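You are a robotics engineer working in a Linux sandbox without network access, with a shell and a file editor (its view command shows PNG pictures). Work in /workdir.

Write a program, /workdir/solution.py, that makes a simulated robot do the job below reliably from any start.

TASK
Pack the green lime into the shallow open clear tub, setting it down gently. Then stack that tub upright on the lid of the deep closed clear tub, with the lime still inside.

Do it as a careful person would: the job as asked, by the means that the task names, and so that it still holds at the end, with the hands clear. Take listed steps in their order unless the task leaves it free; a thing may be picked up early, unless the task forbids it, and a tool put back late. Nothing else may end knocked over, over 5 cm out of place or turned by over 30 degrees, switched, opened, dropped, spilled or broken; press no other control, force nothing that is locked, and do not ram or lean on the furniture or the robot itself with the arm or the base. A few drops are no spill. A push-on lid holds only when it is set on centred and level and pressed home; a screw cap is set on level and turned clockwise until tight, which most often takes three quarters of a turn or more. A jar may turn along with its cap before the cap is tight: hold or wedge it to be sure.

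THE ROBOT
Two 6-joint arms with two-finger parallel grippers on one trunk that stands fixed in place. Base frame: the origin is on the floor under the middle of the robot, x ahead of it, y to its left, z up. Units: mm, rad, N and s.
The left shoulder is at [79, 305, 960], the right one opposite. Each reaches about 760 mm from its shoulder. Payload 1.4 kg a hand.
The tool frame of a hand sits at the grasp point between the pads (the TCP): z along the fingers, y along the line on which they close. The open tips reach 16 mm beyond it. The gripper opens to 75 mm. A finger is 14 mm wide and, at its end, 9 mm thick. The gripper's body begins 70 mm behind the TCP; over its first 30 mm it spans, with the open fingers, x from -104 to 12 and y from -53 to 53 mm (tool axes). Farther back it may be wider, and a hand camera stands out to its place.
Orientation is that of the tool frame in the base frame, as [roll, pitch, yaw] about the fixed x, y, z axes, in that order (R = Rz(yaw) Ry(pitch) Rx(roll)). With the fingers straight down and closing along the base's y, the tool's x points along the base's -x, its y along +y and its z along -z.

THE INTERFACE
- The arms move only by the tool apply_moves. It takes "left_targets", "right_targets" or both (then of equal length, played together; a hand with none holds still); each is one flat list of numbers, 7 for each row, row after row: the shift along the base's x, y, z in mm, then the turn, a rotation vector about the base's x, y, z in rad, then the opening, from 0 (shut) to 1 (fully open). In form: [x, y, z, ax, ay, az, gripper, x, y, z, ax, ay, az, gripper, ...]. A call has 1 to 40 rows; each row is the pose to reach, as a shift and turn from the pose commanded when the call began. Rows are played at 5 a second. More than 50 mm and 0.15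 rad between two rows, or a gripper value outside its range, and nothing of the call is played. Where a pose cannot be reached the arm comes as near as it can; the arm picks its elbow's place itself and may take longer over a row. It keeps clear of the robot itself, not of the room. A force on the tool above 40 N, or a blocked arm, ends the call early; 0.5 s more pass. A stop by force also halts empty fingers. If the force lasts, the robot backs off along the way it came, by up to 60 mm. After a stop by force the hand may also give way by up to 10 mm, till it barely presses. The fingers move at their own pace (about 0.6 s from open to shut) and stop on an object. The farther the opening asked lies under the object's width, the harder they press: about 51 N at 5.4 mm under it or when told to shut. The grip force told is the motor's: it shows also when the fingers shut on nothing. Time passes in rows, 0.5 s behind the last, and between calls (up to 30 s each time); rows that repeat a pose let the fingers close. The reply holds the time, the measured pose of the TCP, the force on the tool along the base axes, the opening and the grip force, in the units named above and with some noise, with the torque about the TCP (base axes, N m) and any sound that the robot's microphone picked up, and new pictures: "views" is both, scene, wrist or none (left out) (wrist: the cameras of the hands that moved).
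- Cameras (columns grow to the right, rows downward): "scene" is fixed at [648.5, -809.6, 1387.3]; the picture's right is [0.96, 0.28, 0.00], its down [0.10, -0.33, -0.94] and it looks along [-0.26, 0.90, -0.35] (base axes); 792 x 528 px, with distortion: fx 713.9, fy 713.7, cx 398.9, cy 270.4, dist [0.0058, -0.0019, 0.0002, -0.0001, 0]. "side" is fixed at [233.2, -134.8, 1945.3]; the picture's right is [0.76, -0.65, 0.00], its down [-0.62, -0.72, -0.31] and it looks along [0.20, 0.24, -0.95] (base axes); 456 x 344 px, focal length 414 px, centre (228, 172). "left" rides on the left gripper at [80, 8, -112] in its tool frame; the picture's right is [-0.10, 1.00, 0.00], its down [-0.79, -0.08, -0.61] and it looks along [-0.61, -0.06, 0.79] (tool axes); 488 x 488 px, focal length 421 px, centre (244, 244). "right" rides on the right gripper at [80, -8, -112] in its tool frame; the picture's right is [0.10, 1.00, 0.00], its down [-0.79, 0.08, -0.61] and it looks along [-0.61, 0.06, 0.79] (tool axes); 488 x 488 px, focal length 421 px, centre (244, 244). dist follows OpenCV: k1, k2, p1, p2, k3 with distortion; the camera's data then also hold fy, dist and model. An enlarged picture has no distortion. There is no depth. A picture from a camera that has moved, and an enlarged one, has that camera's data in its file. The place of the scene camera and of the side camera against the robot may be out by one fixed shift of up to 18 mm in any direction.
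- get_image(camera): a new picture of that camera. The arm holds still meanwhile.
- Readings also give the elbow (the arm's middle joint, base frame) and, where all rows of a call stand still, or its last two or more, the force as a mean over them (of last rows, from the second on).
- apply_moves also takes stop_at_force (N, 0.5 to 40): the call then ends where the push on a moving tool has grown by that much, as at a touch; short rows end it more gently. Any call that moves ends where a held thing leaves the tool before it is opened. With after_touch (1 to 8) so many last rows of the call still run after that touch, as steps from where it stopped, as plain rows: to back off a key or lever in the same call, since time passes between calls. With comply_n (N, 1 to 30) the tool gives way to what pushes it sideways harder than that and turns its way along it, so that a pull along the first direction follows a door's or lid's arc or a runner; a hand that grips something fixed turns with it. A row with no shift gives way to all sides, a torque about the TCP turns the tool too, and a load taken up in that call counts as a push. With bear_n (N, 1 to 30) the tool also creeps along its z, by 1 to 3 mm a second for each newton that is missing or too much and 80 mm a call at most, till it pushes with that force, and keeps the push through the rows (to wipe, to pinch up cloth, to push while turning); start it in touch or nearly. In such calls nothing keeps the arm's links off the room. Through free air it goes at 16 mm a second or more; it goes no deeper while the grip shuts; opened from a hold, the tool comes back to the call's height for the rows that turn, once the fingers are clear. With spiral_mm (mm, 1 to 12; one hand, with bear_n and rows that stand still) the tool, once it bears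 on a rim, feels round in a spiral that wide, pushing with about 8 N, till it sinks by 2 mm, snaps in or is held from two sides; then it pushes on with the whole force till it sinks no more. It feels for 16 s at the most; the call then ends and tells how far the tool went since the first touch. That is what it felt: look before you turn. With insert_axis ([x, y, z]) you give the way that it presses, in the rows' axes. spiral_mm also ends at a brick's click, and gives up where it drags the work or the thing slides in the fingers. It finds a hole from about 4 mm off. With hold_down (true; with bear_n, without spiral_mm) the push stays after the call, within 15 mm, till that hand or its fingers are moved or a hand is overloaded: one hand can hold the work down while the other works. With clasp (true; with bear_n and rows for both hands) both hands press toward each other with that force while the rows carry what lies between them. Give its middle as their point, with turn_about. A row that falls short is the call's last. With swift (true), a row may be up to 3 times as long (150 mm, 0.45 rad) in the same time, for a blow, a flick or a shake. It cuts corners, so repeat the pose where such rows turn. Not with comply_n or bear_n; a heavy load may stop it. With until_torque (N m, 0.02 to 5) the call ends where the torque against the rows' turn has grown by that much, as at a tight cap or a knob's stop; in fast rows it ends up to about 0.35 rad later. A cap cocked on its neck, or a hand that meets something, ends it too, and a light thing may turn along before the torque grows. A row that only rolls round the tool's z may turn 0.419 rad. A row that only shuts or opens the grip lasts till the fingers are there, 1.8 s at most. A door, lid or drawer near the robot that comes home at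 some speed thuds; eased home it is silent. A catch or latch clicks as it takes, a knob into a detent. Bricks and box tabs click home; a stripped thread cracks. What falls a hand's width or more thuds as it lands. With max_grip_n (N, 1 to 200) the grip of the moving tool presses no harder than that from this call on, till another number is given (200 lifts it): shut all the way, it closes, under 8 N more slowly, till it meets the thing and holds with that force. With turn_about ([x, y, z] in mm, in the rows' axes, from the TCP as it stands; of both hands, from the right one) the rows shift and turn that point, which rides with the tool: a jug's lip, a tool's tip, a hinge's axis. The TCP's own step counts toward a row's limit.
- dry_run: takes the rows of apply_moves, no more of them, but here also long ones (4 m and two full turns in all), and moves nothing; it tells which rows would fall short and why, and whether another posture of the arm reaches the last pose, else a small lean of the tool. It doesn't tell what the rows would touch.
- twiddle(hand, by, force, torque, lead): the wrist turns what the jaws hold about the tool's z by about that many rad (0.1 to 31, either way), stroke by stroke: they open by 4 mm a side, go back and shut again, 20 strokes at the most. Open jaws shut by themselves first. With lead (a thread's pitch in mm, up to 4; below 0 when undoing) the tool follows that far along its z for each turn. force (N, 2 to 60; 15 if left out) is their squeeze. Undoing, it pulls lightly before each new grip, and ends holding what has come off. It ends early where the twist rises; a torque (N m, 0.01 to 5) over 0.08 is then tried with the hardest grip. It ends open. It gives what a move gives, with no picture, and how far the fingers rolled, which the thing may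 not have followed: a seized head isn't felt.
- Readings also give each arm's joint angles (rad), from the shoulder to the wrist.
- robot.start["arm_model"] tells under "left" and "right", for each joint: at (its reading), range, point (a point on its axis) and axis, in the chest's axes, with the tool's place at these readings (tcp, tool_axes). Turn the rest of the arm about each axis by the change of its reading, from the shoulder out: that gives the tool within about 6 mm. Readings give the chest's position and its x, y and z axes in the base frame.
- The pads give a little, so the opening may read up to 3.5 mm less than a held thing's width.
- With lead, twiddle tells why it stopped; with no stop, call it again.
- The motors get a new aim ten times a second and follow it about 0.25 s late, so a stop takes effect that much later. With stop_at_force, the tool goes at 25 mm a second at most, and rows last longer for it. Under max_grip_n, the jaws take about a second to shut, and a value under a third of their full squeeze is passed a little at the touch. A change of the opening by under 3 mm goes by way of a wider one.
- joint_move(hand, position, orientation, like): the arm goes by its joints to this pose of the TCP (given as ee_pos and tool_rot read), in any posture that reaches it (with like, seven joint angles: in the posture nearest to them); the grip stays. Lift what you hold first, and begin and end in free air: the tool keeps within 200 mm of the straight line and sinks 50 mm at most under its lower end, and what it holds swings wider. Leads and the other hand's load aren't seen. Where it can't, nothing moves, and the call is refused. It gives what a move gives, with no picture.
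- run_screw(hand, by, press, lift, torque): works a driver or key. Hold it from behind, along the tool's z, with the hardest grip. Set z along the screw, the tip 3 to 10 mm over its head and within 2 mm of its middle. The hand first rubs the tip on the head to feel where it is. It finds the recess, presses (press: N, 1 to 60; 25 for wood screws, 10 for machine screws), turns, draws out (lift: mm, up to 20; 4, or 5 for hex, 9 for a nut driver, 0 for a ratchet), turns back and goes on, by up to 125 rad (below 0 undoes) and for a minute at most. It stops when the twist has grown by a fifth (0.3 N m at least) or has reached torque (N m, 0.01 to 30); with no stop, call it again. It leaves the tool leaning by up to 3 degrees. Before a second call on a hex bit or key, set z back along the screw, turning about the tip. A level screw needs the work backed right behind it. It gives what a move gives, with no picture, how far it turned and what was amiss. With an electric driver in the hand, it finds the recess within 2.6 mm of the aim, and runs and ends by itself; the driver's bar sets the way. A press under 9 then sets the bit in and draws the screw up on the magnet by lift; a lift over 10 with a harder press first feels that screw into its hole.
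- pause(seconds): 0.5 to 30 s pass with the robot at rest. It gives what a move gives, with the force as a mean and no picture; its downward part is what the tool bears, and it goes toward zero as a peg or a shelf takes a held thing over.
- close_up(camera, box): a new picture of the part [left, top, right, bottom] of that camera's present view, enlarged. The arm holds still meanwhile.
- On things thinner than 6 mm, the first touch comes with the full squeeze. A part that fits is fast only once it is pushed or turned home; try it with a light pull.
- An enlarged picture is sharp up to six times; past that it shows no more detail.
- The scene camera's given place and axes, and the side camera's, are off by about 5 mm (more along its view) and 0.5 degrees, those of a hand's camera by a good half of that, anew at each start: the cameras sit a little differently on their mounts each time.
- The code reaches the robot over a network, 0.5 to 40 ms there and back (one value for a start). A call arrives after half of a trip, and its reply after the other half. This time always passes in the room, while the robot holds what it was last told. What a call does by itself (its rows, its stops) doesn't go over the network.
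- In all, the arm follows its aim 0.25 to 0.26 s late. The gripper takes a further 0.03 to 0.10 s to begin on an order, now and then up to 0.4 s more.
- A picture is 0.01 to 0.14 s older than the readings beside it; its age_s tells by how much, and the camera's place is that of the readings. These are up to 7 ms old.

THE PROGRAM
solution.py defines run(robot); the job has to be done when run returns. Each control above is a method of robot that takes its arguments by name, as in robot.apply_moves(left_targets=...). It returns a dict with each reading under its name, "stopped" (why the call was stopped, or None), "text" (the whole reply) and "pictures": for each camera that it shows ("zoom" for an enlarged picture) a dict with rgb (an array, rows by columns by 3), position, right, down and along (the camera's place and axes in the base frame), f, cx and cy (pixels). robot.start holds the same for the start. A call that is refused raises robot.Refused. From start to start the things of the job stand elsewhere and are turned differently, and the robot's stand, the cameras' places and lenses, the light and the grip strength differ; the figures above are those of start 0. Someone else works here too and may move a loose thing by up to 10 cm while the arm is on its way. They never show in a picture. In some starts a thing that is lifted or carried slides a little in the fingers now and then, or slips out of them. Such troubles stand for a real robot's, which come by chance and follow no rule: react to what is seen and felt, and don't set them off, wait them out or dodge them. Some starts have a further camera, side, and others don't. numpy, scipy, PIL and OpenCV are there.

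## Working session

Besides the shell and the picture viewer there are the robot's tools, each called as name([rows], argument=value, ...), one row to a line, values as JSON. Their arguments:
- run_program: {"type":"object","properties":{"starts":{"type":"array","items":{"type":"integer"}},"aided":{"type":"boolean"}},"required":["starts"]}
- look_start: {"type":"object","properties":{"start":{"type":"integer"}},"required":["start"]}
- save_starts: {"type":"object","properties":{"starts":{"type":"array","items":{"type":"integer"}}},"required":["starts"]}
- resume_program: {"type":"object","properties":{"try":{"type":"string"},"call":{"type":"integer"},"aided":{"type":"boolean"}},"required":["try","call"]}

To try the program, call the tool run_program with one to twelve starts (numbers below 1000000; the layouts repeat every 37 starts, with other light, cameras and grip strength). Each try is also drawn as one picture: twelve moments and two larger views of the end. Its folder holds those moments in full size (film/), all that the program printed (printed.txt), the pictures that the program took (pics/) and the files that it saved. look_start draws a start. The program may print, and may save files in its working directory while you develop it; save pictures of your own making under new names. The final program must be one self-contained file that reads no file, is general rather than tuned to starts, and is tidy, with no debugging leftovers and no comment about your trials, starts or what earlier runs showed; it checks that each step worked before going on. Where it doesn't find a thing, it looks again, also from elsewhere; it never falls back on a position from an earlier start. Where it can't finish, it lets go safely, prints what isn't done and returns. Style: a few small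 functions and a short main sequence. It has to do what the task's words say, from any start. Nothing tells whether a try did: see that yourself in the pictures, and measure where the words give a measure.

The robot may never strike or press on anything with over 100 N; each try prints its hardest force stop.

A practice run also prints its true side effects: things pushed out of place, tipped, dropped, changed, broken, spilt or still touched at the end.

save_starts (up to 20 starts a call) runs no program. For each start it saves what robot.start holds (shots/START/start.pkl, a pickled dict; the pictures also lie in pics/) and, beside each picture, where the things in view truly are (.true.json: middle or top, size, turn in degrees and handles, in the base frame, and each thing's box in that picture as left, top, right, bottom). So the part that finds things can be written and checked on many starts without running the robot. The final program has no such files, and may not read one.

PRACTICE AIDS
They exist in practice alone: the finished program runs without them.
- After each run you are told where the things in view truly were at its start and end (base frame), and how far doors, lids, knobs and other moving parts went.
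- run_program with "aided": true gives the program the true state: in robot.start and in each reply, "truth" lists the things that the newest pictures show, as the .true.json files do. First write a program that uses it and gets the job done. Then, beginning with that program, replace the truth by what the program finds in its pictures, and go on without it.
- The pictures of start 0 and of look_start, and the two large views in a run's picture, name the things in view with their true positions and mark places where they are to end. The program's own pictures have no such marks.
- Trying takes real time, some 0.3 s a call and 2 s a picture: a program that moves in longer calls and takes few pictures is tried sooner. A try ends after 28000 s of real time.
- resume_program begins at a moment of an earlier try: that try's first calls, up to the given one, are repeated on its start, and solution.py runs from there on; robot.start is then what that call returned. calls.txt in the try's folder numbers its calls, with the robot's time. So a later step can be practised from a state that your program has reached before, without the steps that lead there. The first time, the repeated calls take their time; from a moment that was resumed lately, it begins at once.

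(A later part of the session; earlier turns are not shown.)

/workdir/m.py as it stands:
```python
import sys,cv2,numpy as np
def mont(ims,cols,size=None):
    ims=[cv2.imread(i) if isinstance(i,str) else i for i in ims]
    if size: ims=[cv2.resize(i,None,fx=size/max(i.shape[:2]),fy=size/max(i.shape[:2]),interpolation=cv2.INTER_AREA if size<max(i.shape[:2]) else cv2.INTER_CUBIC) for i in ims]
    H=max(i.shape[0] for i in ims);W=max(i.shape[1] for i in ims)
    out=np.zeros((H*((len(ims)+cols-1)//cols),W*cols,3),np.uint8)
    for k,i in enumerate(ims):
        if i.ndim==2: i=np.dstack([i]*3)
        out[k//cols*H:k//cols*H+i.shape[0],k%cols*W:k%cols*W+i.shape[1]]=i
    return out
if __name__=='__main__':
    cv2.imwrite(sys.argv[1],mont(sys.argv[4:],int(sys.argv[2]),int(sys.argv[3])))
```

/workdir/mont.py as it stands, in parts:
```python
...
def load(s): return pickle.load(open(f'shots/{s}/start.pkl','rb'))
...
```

run_program(starts=[0,1,2,3,4,5,6,7,8,9,10,11], aided=true)

```text
start 0: the program ran to its end; ended at 18 s after 14 calls; force stops 0; side effects: none; picture: runs/005_start0/film.png
truly, at the start (base frame, mm): lime middle [526.0, -174.0, 923.0], turned -54.0 degrees; leaf tub middle [557.0, -4.0, 932.0], turned 80.0 degrees; tub lid middle [490.0, 280.0, 1006.0], turned -90.0 degrees; clear tub middle [490.0, 280.0, 950.0], turned -90.0 degrees; chicory leaf middle [453.0, 620.0, 907.0], turned -88.0 degrees; baking drawer middle [527.0, 572.0, 731.0], slid to 0.0 (shut 0.0, open 380.0); chicory leaf middle [533.0, 620.0, 906.0], turned -88.0 degrees; sponge middle [665.0, -470.0, 916.0]; hard cheese middle [666.0, -202.0, 918.0], turned -75.0 degrees; chicory leaf middle [493.0, 761.0, 906.0], turned -88.0 degrees; cloth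 drawer middle [527.0, 38.0, 731.0], slid to 0.0 (shut 0.0, open 380.0); tin drawer middle [527.0, 572.0, 559.0], slid to 0.0 (shut 0.0, open 380.0)
truly, at the end (base frame, mm): lime middle [526.0, -174.0, 923.0], turned -54.0 degrees; leaf tub middle [557.0, -4.0, 932.0], turned 80.0 degrees; tub lid middle [490.0, 280.0, 1006.0], turned -90.0 degrees; clear tub middle [490.0, 280.0, 950.0], turned -90.0 degrees; dial middle [700.0, -80.0, 948.0], turned to 0.0 degrees (shut 0.0, open 355.0); kitchen timer middle [700.0, -80.0, 917.0], turned -90.0 degrees; cloth drawer middle [527.0, 38.0, 731.0], slid to 0.0 (shut 0.0, open 380.0)
truly, parts that move: baking drawer slides from 0 (shut) to 380 (open) mm: 0 at the start, 0 to 0 on the way, 0 at the end; cloth drawer slides from 0 (shut) to 380 (open) mm: 0 at the start, 0 to 0 on the way, 0 at the end; tin drawer slides from 0 (shut) to 380 (open) mm: 0 at the start, 0 to 0 on the way, 0 at the end; dial turns from 0 (shut) to 355 (open) degrees: 0 at the start, 0 to 0 on the way, 0 at the end
1 left [ 271.  377. 1007.] err [-0.1  0.4 -4.2] [0.1 0.7 0.1] None [-0.9, -1.8, -3.3] 75.0 0.1 []
2 left [ 230.  377. 1120.] err [2.8 1.  0.9] [ 0.1 -0.1  0.4] None [2.9, -2.0, -0.2] 75.0 0.1 []
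3 right [ 273. -378. 1004.] err [ 0.7  0.3 -3.6] [-0.2  0.9 -0. ] None [0.0, 0.6, -3.9] 74.9 0.0 []
4 right [ 230. -378. 1120.] err [ 0.6 -0.1  1.1] [ 0.1 -0.5 -0.3] None [2.2, 0.9, 2.2] 74.9 0.2 []
9 left [ 381.  285. 1107.] err [-6.9 -0.2  0.6] [-0.3 -0.3 -0.5] None [-4.5, 1.4, -5.9] 75.0 0.1 []
10 left [ 438.   69. 1071.] err [ 4.9 -0.3  3.5] [ 0.1 -0.3  0.6] None [-4.9, 2.7, -5.0] 75.0 0.0 []
11 left [ 230  300 1120] err [ 2.8 -2.2 -1.6] [-0.1 -0.4 -0.4] None [0.1, 0.9, -1.8] 75.0 0.1 []
12 right [ 468. -190. 1025.] err [-2.8 -2.8  4.3] [ 0.5 -0.6  0.1] None [-10.3, -2.1, -6.1] 74.9 0.1 []
13 right [ 437.  -75. 1071.] err [ 1.1  0.8 -2.1] [-0.1  0.6  0. ] None [-2.1, -2.0, -2.3] 74.9 0.0 []
14 right [ 381.   75. 1148.] err [-0.1 -0.3  1.9] [ 0.2 -0.4 -0.5] None [-0.1, 0.1, -0.6] 74.9 0.1 []

start 1: the program ran to its end; ended at 19 s after 14 calls; force stops 0; side effects: none; picture: runs/005_start1/film.png
truly, at the start (base frame, mm): lime middle [593.0, -360.0, 923.0], turned -12.0 degrees; leaf tub middle [517.0, -55.0, 932.0], turned -157.0 degrees; tub lid middle [540.0, 280.0, 1006.0], turned -90.0 degrees; clear tub middle [540.0, 280.0, 950.0], turned -90.0 degrees; cloth drawer middle [577.0, 38.0, 731.0], slid to 0.0 (shut 0.0, open 380.0); baking drawer middle [577.0, 572.0, 731.0], slid to 0.0 (shut 0.0, open 380.0); hard cheese middle [716.0, -202.0, 918.0], turned -75.0 degrees; sponge middle [715.0, -470.0, 916.0]
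truly, at the end (base frame, mm): lime middle [593.0, -360.0, 923.0], turned -12.0 degrees; leaf tub middle [517.0, -55.0, 932.0], turned -157.0 degrees; tub lid middle [540.0, 280.0, 1006.0], turned -90.0 degrees; clear tub middle [540.0, 280.0, 950.0], turned -90.0 degrees; dial middle [750.0, -80.0, 948.0], turned to 0.0 degrees (shut 0.0, open 355.0); kitchen timer middle [750.0, -80.0, 917.0], turned -90.0 degrees; cloth drawer middle [577.0, 38.0, 731.0], slid to 0.0 (shut 0.0, open 380.0); hard cheese middle [716.0, -202.0, 918.0], turned -75.0 degrees; stewed tomato middle [823.0, 43.0, 915.0], turned -63.0 degrees
truly, parts that move: cloth drawer slides from 0 (shut) to 380 (open) mm: 0 at the start, 0 to 0 on the way, 0 at the end; baking drawer slides from 0 (shut) to 380 (open) mm: 0 at the start, 0 to 0 on the way, 0 at the end; dial turns from 0 (shut) to 355 (open) degrees: 0 at the start, 0 to 0 on the way, 0 at the end
1 left [ 285.  301. 1004.] err [ 0.   0.5 -3.9] [ 0.2  0.5 -0.3] None [0.2, -0.3, -2.3] 75.0 0.1 []
2 left [ 230.  301. 1120.] err [2.4 0.2 1.8] [-0.3 -0.5  0. ] None [-0.9, -1.3, -3.2] 75.0 0.2 []
3 right [ 288. -303. 1005.] err [-1.8  0.5 -3.7] [-0.3  0.5 -0.1] None [3.2, 1.4, 0.8] 75.0 0.0 []
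4 right [ 230. -303. 1120.] err [3.1 1.1 0.4] [ 0.2 -0.  -0.2] None [-0.3, 1.1, -5.8] 75.0 0.0 []
604 is not a number from 0 to 528
8 left [ 431.  285. 1107.] err [-3.4 -1.4  2.7] [-0.1 -0.1  0.2] None [-4.9, 0.2, -6.3] 75.0 0.1 []
9 left [ 407.   30. 1071.] err [-1.6  5.4  0.6] [0.3 0.1 0.3] None [-5.5, 4.3, -4.3] 75.0 0.0 []
10 left [ 230  300 1120] err [ 5.5 -3.2  0.4] [-0.  -0.4 -0.2] None [0.2, -2.7, -0.4] 75.0 0.1 []
11 right [ 528. -353. 1022.] err [-2.2  1.7  0.5] [ 0.1 -0.9  1.1] None [-8.9, 1.3, -5.3] 75.0 0.0 []
12 right [ 401. -117. 1079.] err [ 3.2 -1.8 -4.4] [-0.5  1.4 -0.5] None [-0.6, -1.5, -3.2] 75.0 0.1 []
13 right [ 428.   69. 1136.] err [-1.8 -4.8  9.1] [ 1.2 -0.8 -1. ] None [-6.7, -4.9, -6.8] 75.0 0.1 []

start 2: the program ran to its end; ended at 20 s after 14 calls; force stops 0; side effects: none; picture: runs/005_start2/film.png
truly, at the start (base frame, mm): lime middle [654.0, -348.0, 923.0], turned -159.0 degrees; leaf tub middle [561.0, -111.0, 932.0], turned -104.0 degrees; tub lid middle [590.0, 280.0, 1006.0], turned -90.0 degrees; clear tub middle [590.0, 280.0, 950.0], turned -90.0 degrees; chicory leaf middle [553.0, 620.0, 907.0], turned -88.0 degrees; cloth drawer middle [627.0, 38.0, 731.0], slid to 0.0 (shut 0.0, open 380.0); baking drawer middle [627.0, 572.0, 731.0], slid to 0.0 (shut 0.0, open 380.0)
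truly, at the end (base frame, mm): lime middle [654.0, -348.0, 923.0], turned -159.0 degrees; leaf tub middle [561.0, -111.0, 932.0], turned -104.0 degrees; tub lid middle [590.0, 280.0, 1006.0], turned -90.0 degrees; clear tub middle [590.0, 280.0, 950.0], turned -90.0 degrees; dial middle [800.0, -80.0, 948.0], turned to 0.0 degrees (shut 0.0, open 355.0); kitchen timer middle [800.0, -80.0, 917.0], turned -90.0 degrees; cloth drawer middle [627.0, 38.0, 731.0], slid to 0.0 (shut 0.0, open 380.0); hard cheese middle [766.0, -202.0, 918.0], turned -75.0 degrees; stewed tomato middle [873.0, 43.0, 915.0], turned -63.0 degrees
truly, parts that move: cloth drawer slides from 0 (shut) to 380 (open) mm: 0 at the start, 0 to 0 on the way, 0 at the end; baking drawer slides from 0 (shut) to 380 (open) mm: 0 at the start, 0 to 0 on the way, 0 at the end; dial turns from 0 (shut) to 355 (open) degrees: 0 at the start, 0 to 0 on the way, 0 at the end
1 left [ 288.  302. 1005.] err [-0.8  0.  -3.2] [0.  0.5 0.1] None [-2.2, 0.2, -3.7] 75.3 0.0 []
2 left [ 230.  302. 1120.] err [ 1.8 -0.5  2.2] [-0.   0.1 -0.1] None [-0.5, 2.3, -4.7] 75.3 0.0 []
3 right [ 286. -300. 1004.] err [ 1.2 -0.8 -3.3] [ 0.2  0.6 -0.1] None [-1.0, 0.2, -2.8] 74.9 0.0 []
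4 right [ 230. -300. 1120.] err [1.6 1.4 2.3] [-0.4 -0.6  0.2] None [0.4, -2.1, 0.8] 74.9 0.2 []
607 is not a number from 0 to 528
8 left [ 475.  284. 1101.] err [-0.7  2.7  2.8] [-0.  -1.1  0.4] None [-7.2, 0.5, -6.0] 75.3 0.1 []
9 left [ 443.  -14. 1056.] err [-1.1 -0.4 -0.6] [0.2 0.2 0. ] None [-8.9, 7.6, -6.3] 75.3 0.1 []
10 left [ 230  300 1120] err [ 3.3 -2.1 -0.8] [ 0.2 -0.  -0.4] None [1.7, -2.1, 1.7] 75.3 0.1 []
11 right [ 579. -342. 1014.] err [-3.2  0.8  5.1] [-0.1 -0.7  0.3] None [-12.0, 1.5, -6.3] 74.9 0.1 []
12 right [ 438. -158. 1079.] err [ 2.8 -0.1 -6.8] [ 0.1  0.8 -0.3] None [-0.4, -0.1, -0.8] 74.9 0.0 []
13 right [ 472.   59. 1110.] err [-0.7 -2.7  4. ] [-0.  -0.2 -0.8] None [5.9, 4.5, 4.1] 74.9 0.0 []

start 3: the program ran to its end; ended at 18 s after 14 calls; force stops 0; side effects: none; picture: runs/005_start3/film.png
truly, at the start (base frame, mm): lime middle [580.0, -266.0, 923.0], turned 150.0 degrees; leaf tub middle [540.0, -37.0, 932.0], turned 118.0 degrees; tub lid middle [540.0, 330.0, 1006.0], turned -90.0 degrees; clear tub middle [540.0, 330.0, 950.0], turned -90.0 degrees; cloth drawer middle [577.0, 88.0, 731.0], slid to 0.0 (shut 0.0, open 380.0); sponge middle [715.0, -420.0, 916.0]; chicory leaf middle [503.0, 670.0, 907.0], turned -88.0 degrees; hard cheese middle [716.0, -152.0, 918.0], turned -75.0 degrees
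truly, at the end (base frame, mm): lime middle [580.0, -266.0, 923.0], turned 150.0 degrees; leaf tub middle [540.0, -37.0, 932.0], turned 118.0 degrees; tub lid middle [540.0, 330.0, 1006.0], turned -90.0 degrees; clear tub middle [540.0, 330.0, 950.0], turned -90.0 degrees; dial middle [750.0, -30.0, 948.0], turned to 0.0 degrees (shut 0.0, open 355.0); kitchen timer middle [750.0, -30.0, 917.0], turned -90.0 degrees; cloth drawer middle [577.0, 88.0, 731.0], slid to 0.0 (shut 0.0, open 380.0); hard cheese middle [716.0, -152.0, 918.0], turned -75.0 degrees
truly, parts that move: cloth drawer slides from 0 (shut) to 380 (open) mm: 0 at the start, 0 to 0 on the way, 0 at the end; dial turns from 0 (shut) to 355 (open) degrees: 0 at the start, 0 to 0 on the way, 0 at the end
1 left [ 286.  298. 1005.] err [-0.2 -1.  -3. ] [-0.3  0.4 -0.3] None [-0.1, 0.5, -2.8] 74.9 0.1 []
2 left [ 230.  298. 1120.] err [0.6 0.3 2.6] [ 0.2 -0.3  0.3] None [-0.1, 2.3, -5.2] 74.9 0.0 []
3 right [ 286. -299. 1004.] err [-1.  -1.4 -2.7] [-0.3  0.5 -0.1] None [-1.0, 0.3, -5.1] 74.9 0.1 []
4 right [ 230. -299. 1120.] err [2.5 0.1 0. ] [-0.  -0.3 -0.1] None [-0.7, 2.6, -5.1] 74.9 0.0 []
9 left [ 431.  323. 1107.] err [-2.6 -0.  -0.5] [-0.1 -0.3 -0.4] None [-6.8, -0.8, -7.5] 74.9 0.1 []
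10 left [ 426.   43. 1071.] err [-0.3  2.1  2.5] [0.1 0.1 0.8] None [-2.5, 1.4, -1.9] 74.9 0.0 []
11 left [ 230  300 1120] err [ 5.6 -1.1  1.2] [ 0.3 -0.6  0.1] None [0.7, -1.7, 2.9] 74.9 0.2 []
12 right [ 520. -270. 1025.] err [-2.6 -0.4  4. ] [ 0.4 -0.5 -0.3] None [-6.3, -1.8, -3.8] 74.9 0.1 []
13 right [ 424. -100. 1079.] err [ 2.5  4.4 -6. ] [-0.5  1.   0.8] None [8.2, 3.9, 4.9] 74.9 0.1 []
14 right [ 425.  114. 1123.] err [-0.3 -6.8  4.8] [ 0.5 -0.1 -1.1] None [-7.5, -8.4, -7.3] 74.9 0.0 []

start 4: the program ran to its end; ended at 18 s after 14 calls; force stops 0; side effects: none; picture: runs/005_start4/film.png
truly, at the start (base frame, mm): lime middle [493.0, -172.0, 923.0], turned 120.0 degrees; leaf tub middle [581.0, 16.0, 932.0], turned -160.0 degrees; tub lid middle [590.0, 280.0, 1006.0], turned -90.0 degrees; clear tub middle [590.0, 280.0, 950.0], turned -90.0 degrees; chicory leaf middle [553.0, 620.0, 907.0], turned -88.0 degrees; cloth drawer middle [627.0, 38.0, 731.0], slid to 0.0 (shut 0.0, open 380.0); baking drawer middle [627.0, 572.0, 731.0], slid to 0.0 (shut 0.0, open 380.0)
truly, at the end (base frame, mm): lime middle [493.0, -172.0, 923.0], turned 120.0 degrees; leaf tub middle [581.0, 16.0, 932.0], turned -160.0 degrees; tub lid middle [590.0, 280.0, 1006.0], turned -90.0 degrees; clear tub middle [590.0, 280.0, 950.0], turned -90.0 degrees; dial middle [800.0, -80.0, 948.0], turned to 0.0 degrees (shut 0.0, open 355.0); kitchen timer middle [800.0, -80.0, 917.0], turned -90.0 degrees; cloth drawer middle [627.0, 38.0, 731.0], slid to 0.0 (shut 0.0, open 380.0); hard cheese middle [766.0, -202.0, 918.0], turned -75.0 degrees; stewed tomato middle [873.0, 43.0, 915.0], turned -63.0 degrees
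truly, parts that move: cloth drawer slides from 0 (shut) to 380 (open) mm: 0 at the start, 0 to 0 on the way, 0 at the end; baking drawer slides from 0 (shut) to 380 (open) mm: 0 at the start, 0 to 0 on the way, 0 at the end; dial turns from 0 (shut) to 355 (open) degrees: 0 at the start, 0 to 0 on the way, 0 at the end
1 left [ 286.  299. 1004.] err [-0.1 -0.6 -3.1] [ 0.1  0.8 -0.4] None [1.1, 0.6, -3.5] 75.2 0.0 []
2 left [ 230.  299. 1120.] err [1.  0.9 1.3] [-0.2 -0.4  0.4] None [1.1, -2.7, 1.1] 75.2 0.0 []
3 right [ 285. -302. 1004.] err [-1.3  0.6 -3.8] [-0.1  0.7  0.1] None [0.5, 0.5, -3.2] 74.9 0.1 []
4 right [ 230. -302. 1120.] err [ 2.7 -0.5  3.1] [ 0.4 -0.7 -0.1] None [0.8, 2.4, -1.3] 74.9 0.0 []
558 is not a number from 0 to 528
8 left [ 475.  284. 1101.] err [-2.   2.5  3.7] [-0.2 -0.6  0.8] None [-8.3, 1.2, -7.4] 75.2 0.1 []
9 left [ 459.   83. 1071.] err [ 2.  -0.6 -0.5] [-0.2 -0.  -0.2] None [-9.3, 5.5, -6.5] 75.2 0.0 []
10 left [ 230  300 1120] err [ 1.3 -3.5  1. ] [ 0.6 -0.1 -0.4] None [0.1, -2.8, 3.1] 75.2 0.0 []
11 right [ 435. -189. 1025.] err [-2.6 -2.6  1.2] [-0.4 -0.2 -0.4] None [-8.1, -2.1, -5.6] 74.9 0.1 []
12 right [ 462.  -56. 1071.] err [-0.3  0.6  2.3] [ 0.4 -0.   0.1] None [-7.9, -5.0, -7.3] 74.9 0.0 []
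13 right [ 472.   59. 1110.] err [ 2.5  0.  -7.9] [-0.8  0.6 -0.2] None [-5.9, -3.1, -5.1] 74.9 0.1 []

start 5: the program ran to its end; ended at 19 s after 14 calls; force stops 0; side effects: none; picture: runs/005_start5/film.png
truly, at the start (base frame, mm): lime middle [615.0, -263.0, 923.0], turned -111.0 degrees; leaf tub middle [482.0, -53.0, 932.0], turned 24.0 degrees; tub lid middle [540.0, 230.0, 1006.0], turned -90.0 degrees; clear tub middle [540.0, 230.0, 950.0], turned -90.0 degrees; baking drawer middle [577.0, 522.0, 731.0], slid to 0.0 (shut 0.0, open 380.0); chicory leaf middle [583.0, 570.0, 906.0], turned -88.0 degrees; hard cheese middle [716.0, -252.0, 918.0], turned -75.0 degrees; cloth drawer middle [577.0, -12.0, 731.0], slid to 0.0 (shut 0.0, open 380.0)
truly, at the end (base frame, mm): lime middle [615.0, -263.0, 923.0], turned -111.0 degrees; leaf tub middle [482.0, -53.0, 932.0], turned 24.0 degrees; tub lid middle [540.0, 230.0, 1006.0], turned -90.0 degrees; clear tub middle [540.0, 230.0, 950.0], turned -90.0 degrees; dial middle [750.0, -130.0, 948.0], turned to 0.0 degrees (shut 0.0, open 355.0); kitchen timer middle [750.0, -130.0, 917.0], turned -90.0 degrees; cloth drawer middle [577.0, -12.0, 731.0], slid to 0.0 (shut 0.0, open 380.0)
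truly, parts that move: baking drawer slides from 0 (shut) to 380 (open) mm: 0 at the start, 0 to 0 on the way, 0 at the end; cloth drawer slides from 0 (shut) to 380 (open) mm: 0 at the start, 0 to 0 on the way, 0 at the end; dial turns from 0 (shut) to 355 (open) degrees: 0 at the start, 0 to 0 on the way, 0 at the end
1 left [ 286.  300. 1005.] err [-0.4  1.6 -3.7] [0.  0.6 0.2] None [-2.0, -1.5, -4.3] 74.9 0.1 []
2 left [ 230.  300. 1120.] err [ 1.8 -0.9  2.4] [ 0.4 -0.6 -0.2] None [-0.7, 1.6, -1.5] 74.9 0.1 []
3 right [ 286. -301. 1005.] err [-1.   0.3 -3.8] [ 0.   0.6 -0.1] None [-1.1, 0.3, -3.6] 75.2 0.1 []
4 right [ 230. -301. 1120.] err [1.9 0.6 2. ] [-0.2 -0.4  0.1] None [1.0, -2.9, -1.7] 75.2 0.0 []
592 is not a number from 0 to 528
8 left [ 432.  246. 1107.] err [-2.1  1.1  2.3] [-0.1 -0.3  0.5] None [-7.0, 0.8, -7.1] 74.9 0.0 []
9 left [ 381.   32. 1079.] err [-0.4  0.8 -0.6] [-0.   0.3  0. ] None [-7.6, 5.7, -6.7] 74.9 0.1 []
10 left [ 230  300 1120] err [ 3.6 -3.6  1.6] [ 0.3 -0.5 -0.6] None [0.4, -2.8, 3.8] 74.9 0.1 []
11 right [ 545. -268. 1018.] err [-0.7 -2.9  4.9] [-0.  -0.8 -0.7] None [1.6, 0.3, 1.0] 75.2 0.0 []
12 right [ 375. -116. 1085.] err [ 1.5  1.7 -9.4] [-0.3  1.4  0.4] None [-1.3, -0.8, -2.9] 75.2 0.0 []
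13 right [ 428.   19. 1136.] err [-2.7 -3.7  6.4] [ 0.2 -0.4 -0.8] None [1.0, -0.1, 1.1] 75.2 0.1 []

start 6: the program ran to its end; ended at 18 s after 14 calls; force stops 0; side effects: none; picture: runs/005_start6/film.png
truly, at the start (base frame, mm): lime middle [477.0, -220.0, 923.0], turned 104.0 degrees; leaf tub middle [472.0, -52.0, 932.0], turned 14.0 degrees; tub lid middle [490.0, 280.0, 1006.0], turned -90.0 degrees; clear tub middle [490.0, 280.0, 950.0], turned -90.0 degrees; chicory leaf middle [453.0, 620.0, 907.0], turned -88.0 degrees; baking drawer middle [527.0, 572.0, 731.0], slid to 0.0 (shut 0.0, open 380.0); chicory leaf middle [533.0, 620.0, 906.0], turned -88.0 degrees; sponge middle [665.0, -470.0, 916.0]; hard cheese middle [666.0, -202.0, 918.0], turned -75.0 degrees; chicory leaf middle [493.0, 761.0, 906.0], turned -88.0 degrees; cloth drawer middle [527.0, 38.0, 731.0], slid to 0.0 (shut 0.0, open 380.0); tin drawer middle [527.0, 572.0, 559.0], slid to 0.0 (shut 0.0, open 380.0)
truly, at the end (base frame, mm): lime middle [477.0, -220.0, 923.0], turned 104.0 degrees; leaf tub middle [472.0, -52.0, 932.0], turned 14.0 degrees; tub lid middle [490.0, 280.0, 1006.0], turned -90.0 degrees; clear tub middle [490.0, 280.0, 950.0], turned -90.0 degrees; dial middle [700.0, -80.0, 948.0], turned to 0.0 degrees (shut 0.0, open 355.0); kitchen timer middle [700.0, -80.0, 917.0], turned -90.0 degrees; cloth drawer middle [527.0, 38.0, 731.0], slid to 0.0 (shut 0.0, open 380.0)
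truly, parts that move: baking drawer slides from 0 (shut) to 380 (open) mm: 0 at the start, 0 to 0 on the way, 0 at the end; cloth drawer slides from 0 (shut) to 380 (open) mm: 0 at the start, 0 to 0 on the way, 0 at the end; tin drawer slides from 0 (shut) to 380 (open) mm: 0 at the start, 0 to 0 on the way, 0 at the end; dial turns from 0 (shut) to 355 (open) degrees: 0 at the start, 0 to 0 on the way, 0 at the end
1 left [ 271.  377. 1007.] err [ 0.1 -0.1 -3.4] [-0.1  0.8  0.2] None [-0.1, -0.5, -3.2] 74.8 0.1 []
2 left [ 230.  377. 1120.] err [0.7 1.2 1.4] [ 0.1 -0.4  0.3] None [0.3, -2.0, -3.7] 74.8 0.1 []
3 right [ 273. -375. 1004.] err [ 0.   0.5 -4.3] [-0.5  0.6 -0.2] None [-0.3, 0.9, -3.1] 75.1 0.0 []
4 right [ 230. -375. 1120.] err [ 1.  -1.   2.7] [ 0.2 -0.2  0.2] None [0.3, 2.9, -4.2] 75.1 0.1 []
9 left [ 381.  285. 1107.] err [-3.1 -0.5  2.5] [-0.2 -0.6 -0.6] None [-4.6, 0.5, -6.3] 74.8 0.0 []
10 left [ 372.   34. 1079.] err [1.7 1.4 0.5] [ 0.1 -0.1  0.8] None [-7.2, 6.7, -7.6] 74.8 0.0 []
11 left [ 230  300 1120] err [ 3.6 -0.9  0.7] [ 0.2 -0.5 -0.2] None [1.0, -1.7, 0.2] 74.8 0.0 []
12 right [ 418. -231. 1025.] err [-3.4 -0.5  2. ] [ 0.4 -0.3  0.3] None [-6.0, -1.2, -4.8] 75.1 0.1 []
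13 right [ 366. -116. 1085.] err [ 1.1  0.3 -0.8] [ 0.1  0.1 -0.2] None [-6.0, -4.9, -7.1] 75.1 0.0 []
14 right [ 381.   75. 1148.] err [ 1.5 -2.2  1.8] [ 0.1 -0.1 -0.7] None [-4.6, -7.0, -6.9] 75.1 0.0 []

start 7: the program ran to its end; ended at 19 s after 14 calls; force stops 0; side effects: none; picture: runs/005_start7/film.png
truly, at the start (base frame, mm): lime middle [612.0, -345.0, 923.0], turned 65.0 degrees; leaf tub middle [476.0, -69.0, 932.0], turned -168.0 degrees; tub lid middle [540.0, 230.0, 1006.0], turned -90.0 degrees; clear tub middle [540.0, 230.0, 950.0], turned -90.0 degrees; baking drawer middle [577.0, 522.0, 731.0], slid to 0.0 (shut 0.0, open 380.0); hard cheese middle [716.0, -252.0, 918.0], turned -75.0 degrees; cloth drawer middle [577.0, -12.0, 731.0], slid to 0.0 (shut 0.0, open 380.0)
truly, at the end (base frame, mm): lime middle [612.0, -345.0, 923.0], turned 65.0 degrees; leaf tub middle [476.0, -69.0, 932.0], turned -168.0 degrees; tub lid middle [540.0, 230.0, 1006.0], turned -90.0 degrees; clear tub middle [540.0, 230.0, 950.0], turned -90.0 degrees; dial middle [750.0, -130.0, 948.0], turned to 0.0 degrees (shut 0.0, open 355.0); kitchen timer middle [750.0, -130.0, 917.0], turned -90.0 degrees; chicory leaf middle [503.0, 570.0, 907.0], turned -88.0 degrees; cloth drawer middle [577.0, -12.0, 731.0], slid to 0.0 (shut 0.0, open 380.0)
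truly, parts that move: baking drawer slides from 0 (shut) to 380 (open) mm: 0 at the start, 0 to 0 on the way, 0 at the end; cloth drawer slides from 0 (shut) to 380 (open) mm: 0 at the start, 0 to 0 on the way, 0 at the end; dial turns from 0 (shut) to 355 (open) degrees: 0 at the start, 0 to 0 on the way, 0 at the end
1 left [ 289.  298. 1005.] err [-0.9  0.1 -3.9] [-0.1  0.7 -0.1] None [0.8, -0.4, -1.6] 75.0 0.0 []
2 left [ 230.  298. 1120.] err [ 0.9 -3.8 -1. ] [ 0.  -0.2 -0.1] None [-0.5, 0.4, -5.8] 75.0 0.1 []
3 right [ 286. -298. 1005.] err [-1.4 -0.3 -2.8] [0.1 0.8 0.1] None [0.4, 0.1, -3.0] 75.1 0.0 []
4 right [ 230. -298. 1120.] err [1.5 0.7 3.1] [ 0.1 -0.5  0.3] None [0.0, 1.7, -5.3] 75.1 0.1 []
603 is not a number from 0 to 528
8 left [ 432.  246. 1107.] err [0.1 6.9 2.5] [ 0.1 -0.6  1.1] None [-6.4, 2.0, -7.2] 75.0 0.1 []
9 left [ 377.   18. 1079.] err [-1.4 -2.9  4.6] [-0.4 -0.2 -0.4] None [5.2, -4.8, 6.0] 75.0 0.1 []
10 left [ 230  300 1120] err [ 1.4 -1.1 -3.5] [ 0.4  0.3 -0.5] None [0.2, 0.8, -2.9] 75.0 0.0 []
11 right [ 542. -339. 1018.] err [-0.6  2.   0.6] [-0.  -0.5  0.3] None [-10.7, 1.0, -5.8] 75.1 0.0 []
12 right [ 368. -129. 1085.] err [ 1.7 -1.  -9. ] [-0.7  1.  -0.1] None [0.8, -1.4, -1.3] 75.1 0.1 []
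13 right [ 428.   19. 1136.] err [ 0.3 -6.5  9.5] [ 0.7 -0.6 -1. ] None [3.9, 1.3, 3.4] 75.1 0.2 []

start 8: the program ran to its end; ended at 18 s after 14 calls; force stops 0; side effects: none; picture: runs/005_start8/film.png
truly, at the start (base frame, mm): lime middle [576.0, -260.0, 923.0], turned -32.0 degrees; leaf tub middle [519.0, -14.0, 932.0], turned 37.0 degrees; tub lid middle [540.0, 330.0, 1006.0], turned -90.0 degrees; clear tub middle [540.0, 330.0, 950.0], turned -90.0 degrees; cloth drawer middle [577.0, 88.0, 731.0], slid to 0.0 (shut 0.0, open 380.0); sponge middle [715.0, -420.0, 916.0]; chicory leaf middle [503.0, 670.0, 907.0], turned -88.0 degrees; hard cheese middle [716.0, -152.0, 918.0], turned -75.0 degrees; baking drawer middle [577.0, 622.0, 731.0], slid to 0.0 (shut 0.0, open 380.0)
truly, at the end (base frame, mm): lime middle [576.0, -260.0, 923.0], turned -32.0 degrees; leaf tub middle [519.0, -14.0, 932.0], turned 37.0 degrees; tub lid middle [540.0, 330.0, 1006.0], turned -90.0 degrees; clear tub middle [540.0, 330.0, 950.0], turned -90.0 degrees; dial middle [750.0, -30.0, 948.0], turned to 0.0 degrees (shut 0.0, open 355.0); kitchen timer middle [750.0, -30.0, 917.0], turned -90.0 degrees; cloth drawer middle [577.0, 88.0, 731.0], slid to 0.0 (shut 0.0, open 380.0)
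truly, parts that move: cloth drawer slides from 0 (shut) to 380 (open) mm: 0 at the start, 0 to 0 on the way, 0 at the end; baking drawer slides from 0 (shut) to 380 (open) mm: 0 at the start, 0 to 0 on the way, 0 at the end; dial turns from 0 (shut) to 355 (open) degrees: 0 at the start, 0 to 0 on the way, 0 at the end
1 left [ 286.  298. 1005.] err [-0.7 -0.5 -2.3] [-0.3  0.6 -0.3] None [-0.5, 0.2, -3.7] 75.0 0.0 []
2 left [ 230.  298. 1120.] err [1.7 0.2 0.9] [ 0.  -0.3 -0. ] None [-1.0, 0.9, -5.6] 75.0 0.1 []
3 right [ 286. -301. 1004.] err [ 0.6  0.6 -2.9] [0.3 0.4 0.1] None [-2.3, -0.1, -3.1] 75.2 0.1 []
4 right [ 230. -301. 1120.] err [-0.8  0.7  1.6] [-0.1 -0.5  0.2] None [0.5, -2.7, 0.5] 75.2 0.0 []
9 left [ 431.  323. 1107.] err [-0.7 -1.1  0.1] [ 0.2 -0.6  0.1] None [-5.9, -1.5, -5.7] 75.0 0.1 []
10 left [ 410.   60. 1079.] err [-0.   3.6  4.8] [ 0.1 -0.1  0.5] None [-7.6, 5.8, -6.9] 75.0 0.1 []
11 left [ 230  300 1120] err [ 1.  -1.4 -2.8] [-0.1 -0.1 -0.1] None [2.1, -2.5, 3.4] 75.0 0.0 []
12 right [ 516. -265. 1025.] err [-0.9 -1.3  2.2] [-0.2 -0.3 -0.7] None [-11.6, -1.2, -5.6] 75.2 0.0 []
13 right [ 407.  -84. 1079.] err [ 2.3  0.2 -9.4] [-0.6  1.1  0.3] None [1.2, 1.6, 0.7] 75.2 0.0 []
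14 right [ 425.  114. 1123.] err [-1.8 -5.1  9.2] [ 0.8 -0.5 -0.7] None [-7.2, -7.5, -7.0] 75.2 0.0 []

start 9: the program ran to its end; ended at 19 s after 14 calls; force stops 0; side effects: none; picture: runs/005_start9/film.png
truly, at the start (base frame, mm): lime middle [669.0, -288.0, 923.0], turned -126.0 degrees; leaf tub middle [522.0, 22.0, 932.0], turned -174.0 degrees; tub lid middle [590.0, 230.0, 1006.0], turned -90.0 degrees; clear tub middle [590.0, 230.0, 950.0], turned -90.0 degrees; chicory leaf middle [553.0, 570.0, 907.0], turned -88.0 degrees; baking drawer middle [627.0, 522.0, 731.0], slid to 0.0 (shut 0.0, open 380.0); chicory leaf middle [633.0, 570.0, 906.0], turned -88.0 degrees
truly, at the end (base frame, mm): lime middle [669.0, -288.0, 923.0], turned -126.0 degrees; leaf tub middle [522.0, 22.0, 932.0], turned -174.0 degrees; tub lid middle [590.0, 230.0, 1006.0], turned -90.0 degrees; clear tub middle [590.0, 230.0, 950.0], turned -90.0 degrees; dial middle [800.0, -130.0, 948.0], turned to 0.0 degrees (shut 0.0, open 355.0); kitchen timer middle [800.0, -130.0, 917.0], turned -90.0 degrees; cloth drawer middle [627.0, -12.0, 731.0], slid to 0.0 (shut 0.0, open 380.0)
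truly, parts that move: baking drawer slides from 0 (shut) to 380 (open) mm: 0 at the start, 0 to 0 on the way, 0 at the end; cloth drawer slides from 0 (shut) to 380 (open) mm: 0 at the start, 0 to 0 on the way, 0 at the end; dial turns from 0 (shut) to 355 (open) degrees: 0 at the start, 0 to 0 on the way, 0 at the end
1 left [ 286.  300. 1004.] err [ 0.3 -0.1 -2.7] [ 0.3  0.5 -0.3] None [-1.0, -0.2, -2.8] 74.7 0.0 []
2 left [ 230.  300. 1120.] err [1.9 1.9 0.5] [-0.1 -0.3  0.2] None [-0.5, -2.5, -2.4] 74.7 0.0 []
3 right [ 285. -297. 1004.] err [-1.5  0.  -4.7] [0.5 0.8 0.2] None [0.3, -1.1, -2.9] 74.8 0.1 []
4 right [ 230. -297. 1120.] err [3.3 0.1 2.3] [-0.2 -0.5 -0.2] None [-0.4, 0.2, -4.0] 74.8 0.0 []
9 left [ 476.  245. 1101.] err [-2.2 -0.5  5.9] [-0.3 -0.2  0.7] None [-9.1, 2.4, -7.7] 74.7 0.2 []
10 left [ 409.   90. 1079.] err [-2.7 -1.9 -0.9] [-0.1  0.  -0.6] None [-0.3, 0.7, 0.4] 74.7 0.2 []
11 left [ 230  300 1120] err [ 5.7 -0.3 -0.2] [ 0.3 -0.7  0.3] None [-0.1, -2.8, 1.0] 74.7 0.2 []
12 right [ 589. -290. 1010.] err [-2.1  1.2  4.4] [-0.6 -0.6 -0.4] None [-14.0, 0.5, -6.3] 74.8 0.1 []
13 right [ 414.  -53. 1079.] err [-1.1 -1.   2.2] [ 0.7 -0.1  0.6] None [0.4, 1.1, 0.4] 74.8 0.1 []
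14 right [ 475.   14. 1123.] err [-2.7 -0.6 -1.2] [-0.8  0.6 -0.9] None [-2.2, -0.1, 0.2] 74.8 0.0 []

start 10: the program ran to its end; ended at 19 s after 14 calls; force stops 0; side effects: none; picture: runs/005_start10/film.png
truly, at the start (base frame, mm): lime middle [519.0, -473.0, 923.0], turned -46.0 degrees; leaf tub middle [522.0, 4.0, 932.0], turned 9.0 degrees; tub lid middle [540.0, 230.0, 1006.0], turned -90.0 degrees; clear tub middle [540.0, 230.0, 950.0], turned -90.0 degrees; chicory leaf middle [503.0, 570.0, 907.0], turned -88.0 degrees; baking drawer middle [577.0, 522.0, 731.0], slid to 0.0 (shut 0.0, open 380.0); sponge middle [715.0, -520.0, 916.0]; low dariole mould middle [674.0, -768.0, 922.0], turned -90.0 degrees; cloth drawer middle [577.0, -12.0, 731.0], slid to 0.0 (shut 0.0, open 380.0)
truly, at the end (base frame, mm): lime middle [519.0, -473.0, 923.0], turned -46.0 degrees; leaf tub middle [522.0, 4.0, 932.0], turned 9.0 degrees; tub lid middle [540.0, 230.0, 1006.0], turned -90.0 degrees; clear tub middle [540.0, 230.0, 950.0], turned -90.0 degrees; dial middle [750.0, -130.0, 948.0], turned to 0.0 degrees (shut 0.0, open 355.0); kitchen timer middle [750.0, -130.0, 917.0], turned -90.0 degrees; cloth drawer middle [577.0, -12.0, 731.0], slid to 0.0 (shut 0.0, open 380.0); chicory leaf middle [503.0, 570.0, 907.0], turned -88.0 degrees; hard cheese middle [716.0, -252.0, 918.0], turned -75.0 degrees; stewed tomato middle [823.0, -7.0, 915.0], turned -63.0 degrees
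truly, parts that move: baking drawer slides from 0 (shut) to 380 (open) mm: 0 at the start, 0 to 0 on the way, 0 at the end; cloth drawer slides from 0 (shut) to 380 (open) mm: 0 at the start, 0 to 0 on the way, 0 at the end; dial turns from 0 (shut) to 355 (open) degrees: 0 at the start, 0 to 0 on the way, 0 at the end
1 left [ 289.  302. 1006.] err [-1.5  0.4 -2. ] [0.2 0.4 0.1] None [-0.3, -0.1, -1.2] 75.0 0.1 []
2 left [ 230.  302. 1120.] err [ 1.  -0.6 -1.2] [ 0.   0.1 -0.2] None [-0.7, 0.0, -5.0] 75.0 0.0 []
3 right [ 289. -554. 1007.] err [ 0.9 -0.5 -5.1] [ 0.3  1.  -0. ] None [2.5, -1.6, -1.1] 74.8 0.0 []
4 right [ 230. -554. 1120.] err [  9.9  -2.1 -16.7] [-0.   3.3 -0.3] None [2.1, -4.5, 4.7] 74.8 0.0 ['right hand out of reach, approached as far as the arm can: row 4 (row 4: joint 4 at its end (1 is at the shoulder); short by 21.0 mm and 0.07 rad)']
619 is not a number from 0 to 528
8 left [ 432.  246. 1107.] err [1.7 1.5 3.2] [-0.  -0.9  0.5] None [-7.2, 0.7, -6.6] 75.0 0.1 []
9 left [ 411.   75. 1079.] err [-0.2 -0.7  1.4] [-0.2  0.   0.4] None [-8.3, 5.1, -7.5] 75.0 0.1 []
10 left [ 230  300 1120] err [ 3.2 -0.6  0.6] [ 0.4 -0.3 -0.9] None [-1.0, -2.4, 0.4] 75.0 0.0 []
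11 right [ 463. -452. 1025.] err [-1.1  2.   3.2] [-0.5 -1.1  0.5] None [0.4, -1.1, -0.2] 74.8 0.0 []
12 right [ 412.  -68. 1079.] err [-0.4 -0.7 -0.6] [-0.   0.2 -0.4] None [-7.6, -5.2, -7.2] 74.8 0.2 []
13 right [ 428.   19. 1136.] err [ 2.1 -1.7 -3.2] [-0.7  0.3 -0.8] None [7.7, 5.1, 6.5] 74.8 0.0 []

start 11: the program ran to its end; ended at 19 s after 14 calls; force stops 0; side effects: none; picture: runs/005_start11/film.png
truly, at the start (base frame, mm): lime middle [488.0, -403.0, 923.0], turned -170.0 degrees; leaf tub middle [496.0, -121.0, 932.0], turned 146.0 degrees; tub lid middle [540.0, 280.0, 1006.0], turned -90.0 degrees; clear tub middle [540.0, 280.0, 950.0], turned -90.0 degrees; chicory leaf middle [503.0, 620.0, 907.0], turned -88.0 degrees; cloth drawer middle [577.0, 38.0, 731.0], slid to 0.0 (shut 0.0, open 380.0); baking drawer middle [577.0, 572.0, 731.0], slid to 0.0 (shut 0.0, open 380.0); low dariole mould middle [674.0, -718.0, 922.0], turned -90.0 degrees; steel kitchen scale middle [533.0, -911.0, 910.0], turned -70.0 degrees; chicory leaf middle [583.0, 620.0, 906.0], turned -88.0 degrees; sponge middle [715.0, -470.0, 916.0]
truly, at the end (base frame, mm): lime middle [488.0, -403.0, 923.0], turned -170.0 degrees; leaf tub middle [496.0, -121.0, 932.0], turned 146.0 degrees; tub lid middle [540.0, 280.0, 1006.0], turned -90.0 degrees; clear tub middle [540.0, 280.0, 950.0], turned -90.0 degrees; dial middle [750.0, -80.0, 948.0], turned to 0.0 degrees (shut 0.0, open 355.0); kitchen timer middle [750.0, -80.0, 917.0], turned -90.0 degrees; cloth drawer middle [577.0, 38.0, 731.0], slid to 0.0 (shut 0.0, open 380.0); stewed tomato middle [823.0, 43.0, 915.0], turned -63.0 degrees; hard cheese middle [716.0, -202.0, 918.0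], turned -75.0 degrees
truly, parts that move: cloth drawer slides from 0 (shut) to 380 (open) mm: 0 at the start, 0 to 0 on the way, 0 at the end; baking drawer slides from 0 (shut) to 380 (open) mm: 0 at the start, 0 to 0 on the way, 0 at the end; dial turns from 0 (shut) to 355 (open) degrees: 0 at the start, 0 to 0 on the way, 0 at the end
1 left [ 288.  300. 1005.] err [ 0.9  0.2 -5.1] [ 0.1  0.7 -0. ] None [1.5, -0.2, -0.3] 75.3 0.0 []
2 left [ 230.  300. 1120.] err [1.2 1.  2.7] [-0.1 -0.5  0. ] None [1.0, 1.3, 0.0] 75.3 0.0 []
3 right [ 260. -577. 1006.] err [ 1.4  0.5 -6.9] [ 0.5  1.  -0. ] None [-0.4, 2.9, -3.5] 75.0 0.0 []
4 right [ 230. -577. 1120.] err [  8.4  -1.5 -35.5] [ 0.2  7.2 -0.5] None [0.8, 1.2, -3.7] 75.0 0.0 ['right hand out of reach, approached as far as the arm can: row 3 (row 3: joint 4 at its end (1 is at the shoulder); short by 6.0 mm and 0.017 rad)']
607 is not a number from 0 to 528
8 left [ 431.  285. 1107.] err [-5.1  1.1  3.6] [-0.1 -0.6  0.4] None [-8.3, 0.3, -6.9] 75.3 0.0 []
9 left [ 396.  -24. 1071.] err [ 3.4 -2.   0.1] [ 0.1 -0.   0.1] None [5.1, -5.3, 5.8] 75.3 0.1 []
10 left [ 230  300 1120] err [0.6 0.7 0.1] [ 0.1 -0.3 -0.7] None [0.4, -1.4, 3.2] 75.3 0.1 []
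11 right [ 429. -389. 1025.] err [-3.2  1.2  5.7] [-0.2 -1.1  0.8] None [-7.8, 1.6, -4.0] 75.0 0.1 []
12 right [ 381. -168. 1085.] err [1.3 1.4 2.1] [-0.2 -0.  -0.3] None [-5.3, -1.4, -5.2] 75.0 0.1 []
13 right [ 428.   69. 1136.] err [ 3.3 -1.7  0.2] [-0.5 -0.2 -0.8] None [5.3, 5.0, 5.4] 75.0 0.1 []
```

```bash
cd /workdir; cat > data.py <<'E'
import pickle,glob,json,numpy as np,cv2
from m import mont
def views(run):
    log=pickle.load(open(f'{run}/log.pkl','rb')); T={}; out=[]
    for i,(name,k,r) in enumerate(log):
        for t in r.get('truth',[]): T[t['name']]=t
        for c,p in r.get('pictures',{}).items():
            p=dict(p); p['cam']=k.get('camera',c); p['zoom']=c=='zoom'; p['call']=i; p['T']=dict(T); p['reply']={a:b for a,b in r.items() if a not in('pictures','truth')}
            out.append(p)
    return out
def bgr(p): return np.ascontiguousarray(p['rgb'][:,:,::-1])
E
python3 -c "
from data import *
A=[];B=[]
for s in range(12):
    V=[v for v in views(f'runs/005_start{s}') if v['call']>0]
    L=[v for v in V if v['cam']=='left'];R=[v for v in V if v['cam']=='right']
    A+=[bgr(L[0]),bgr(R[2])];B+=[bgr(L[1]),bgr(R[1])]
cv2.imwrite('my/a.png',mont([a[:330] for a in A],4));cv2.imwrite('my/b.png',mont([a[:330] for a in B],4))
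"
```

```text
(no output)
```

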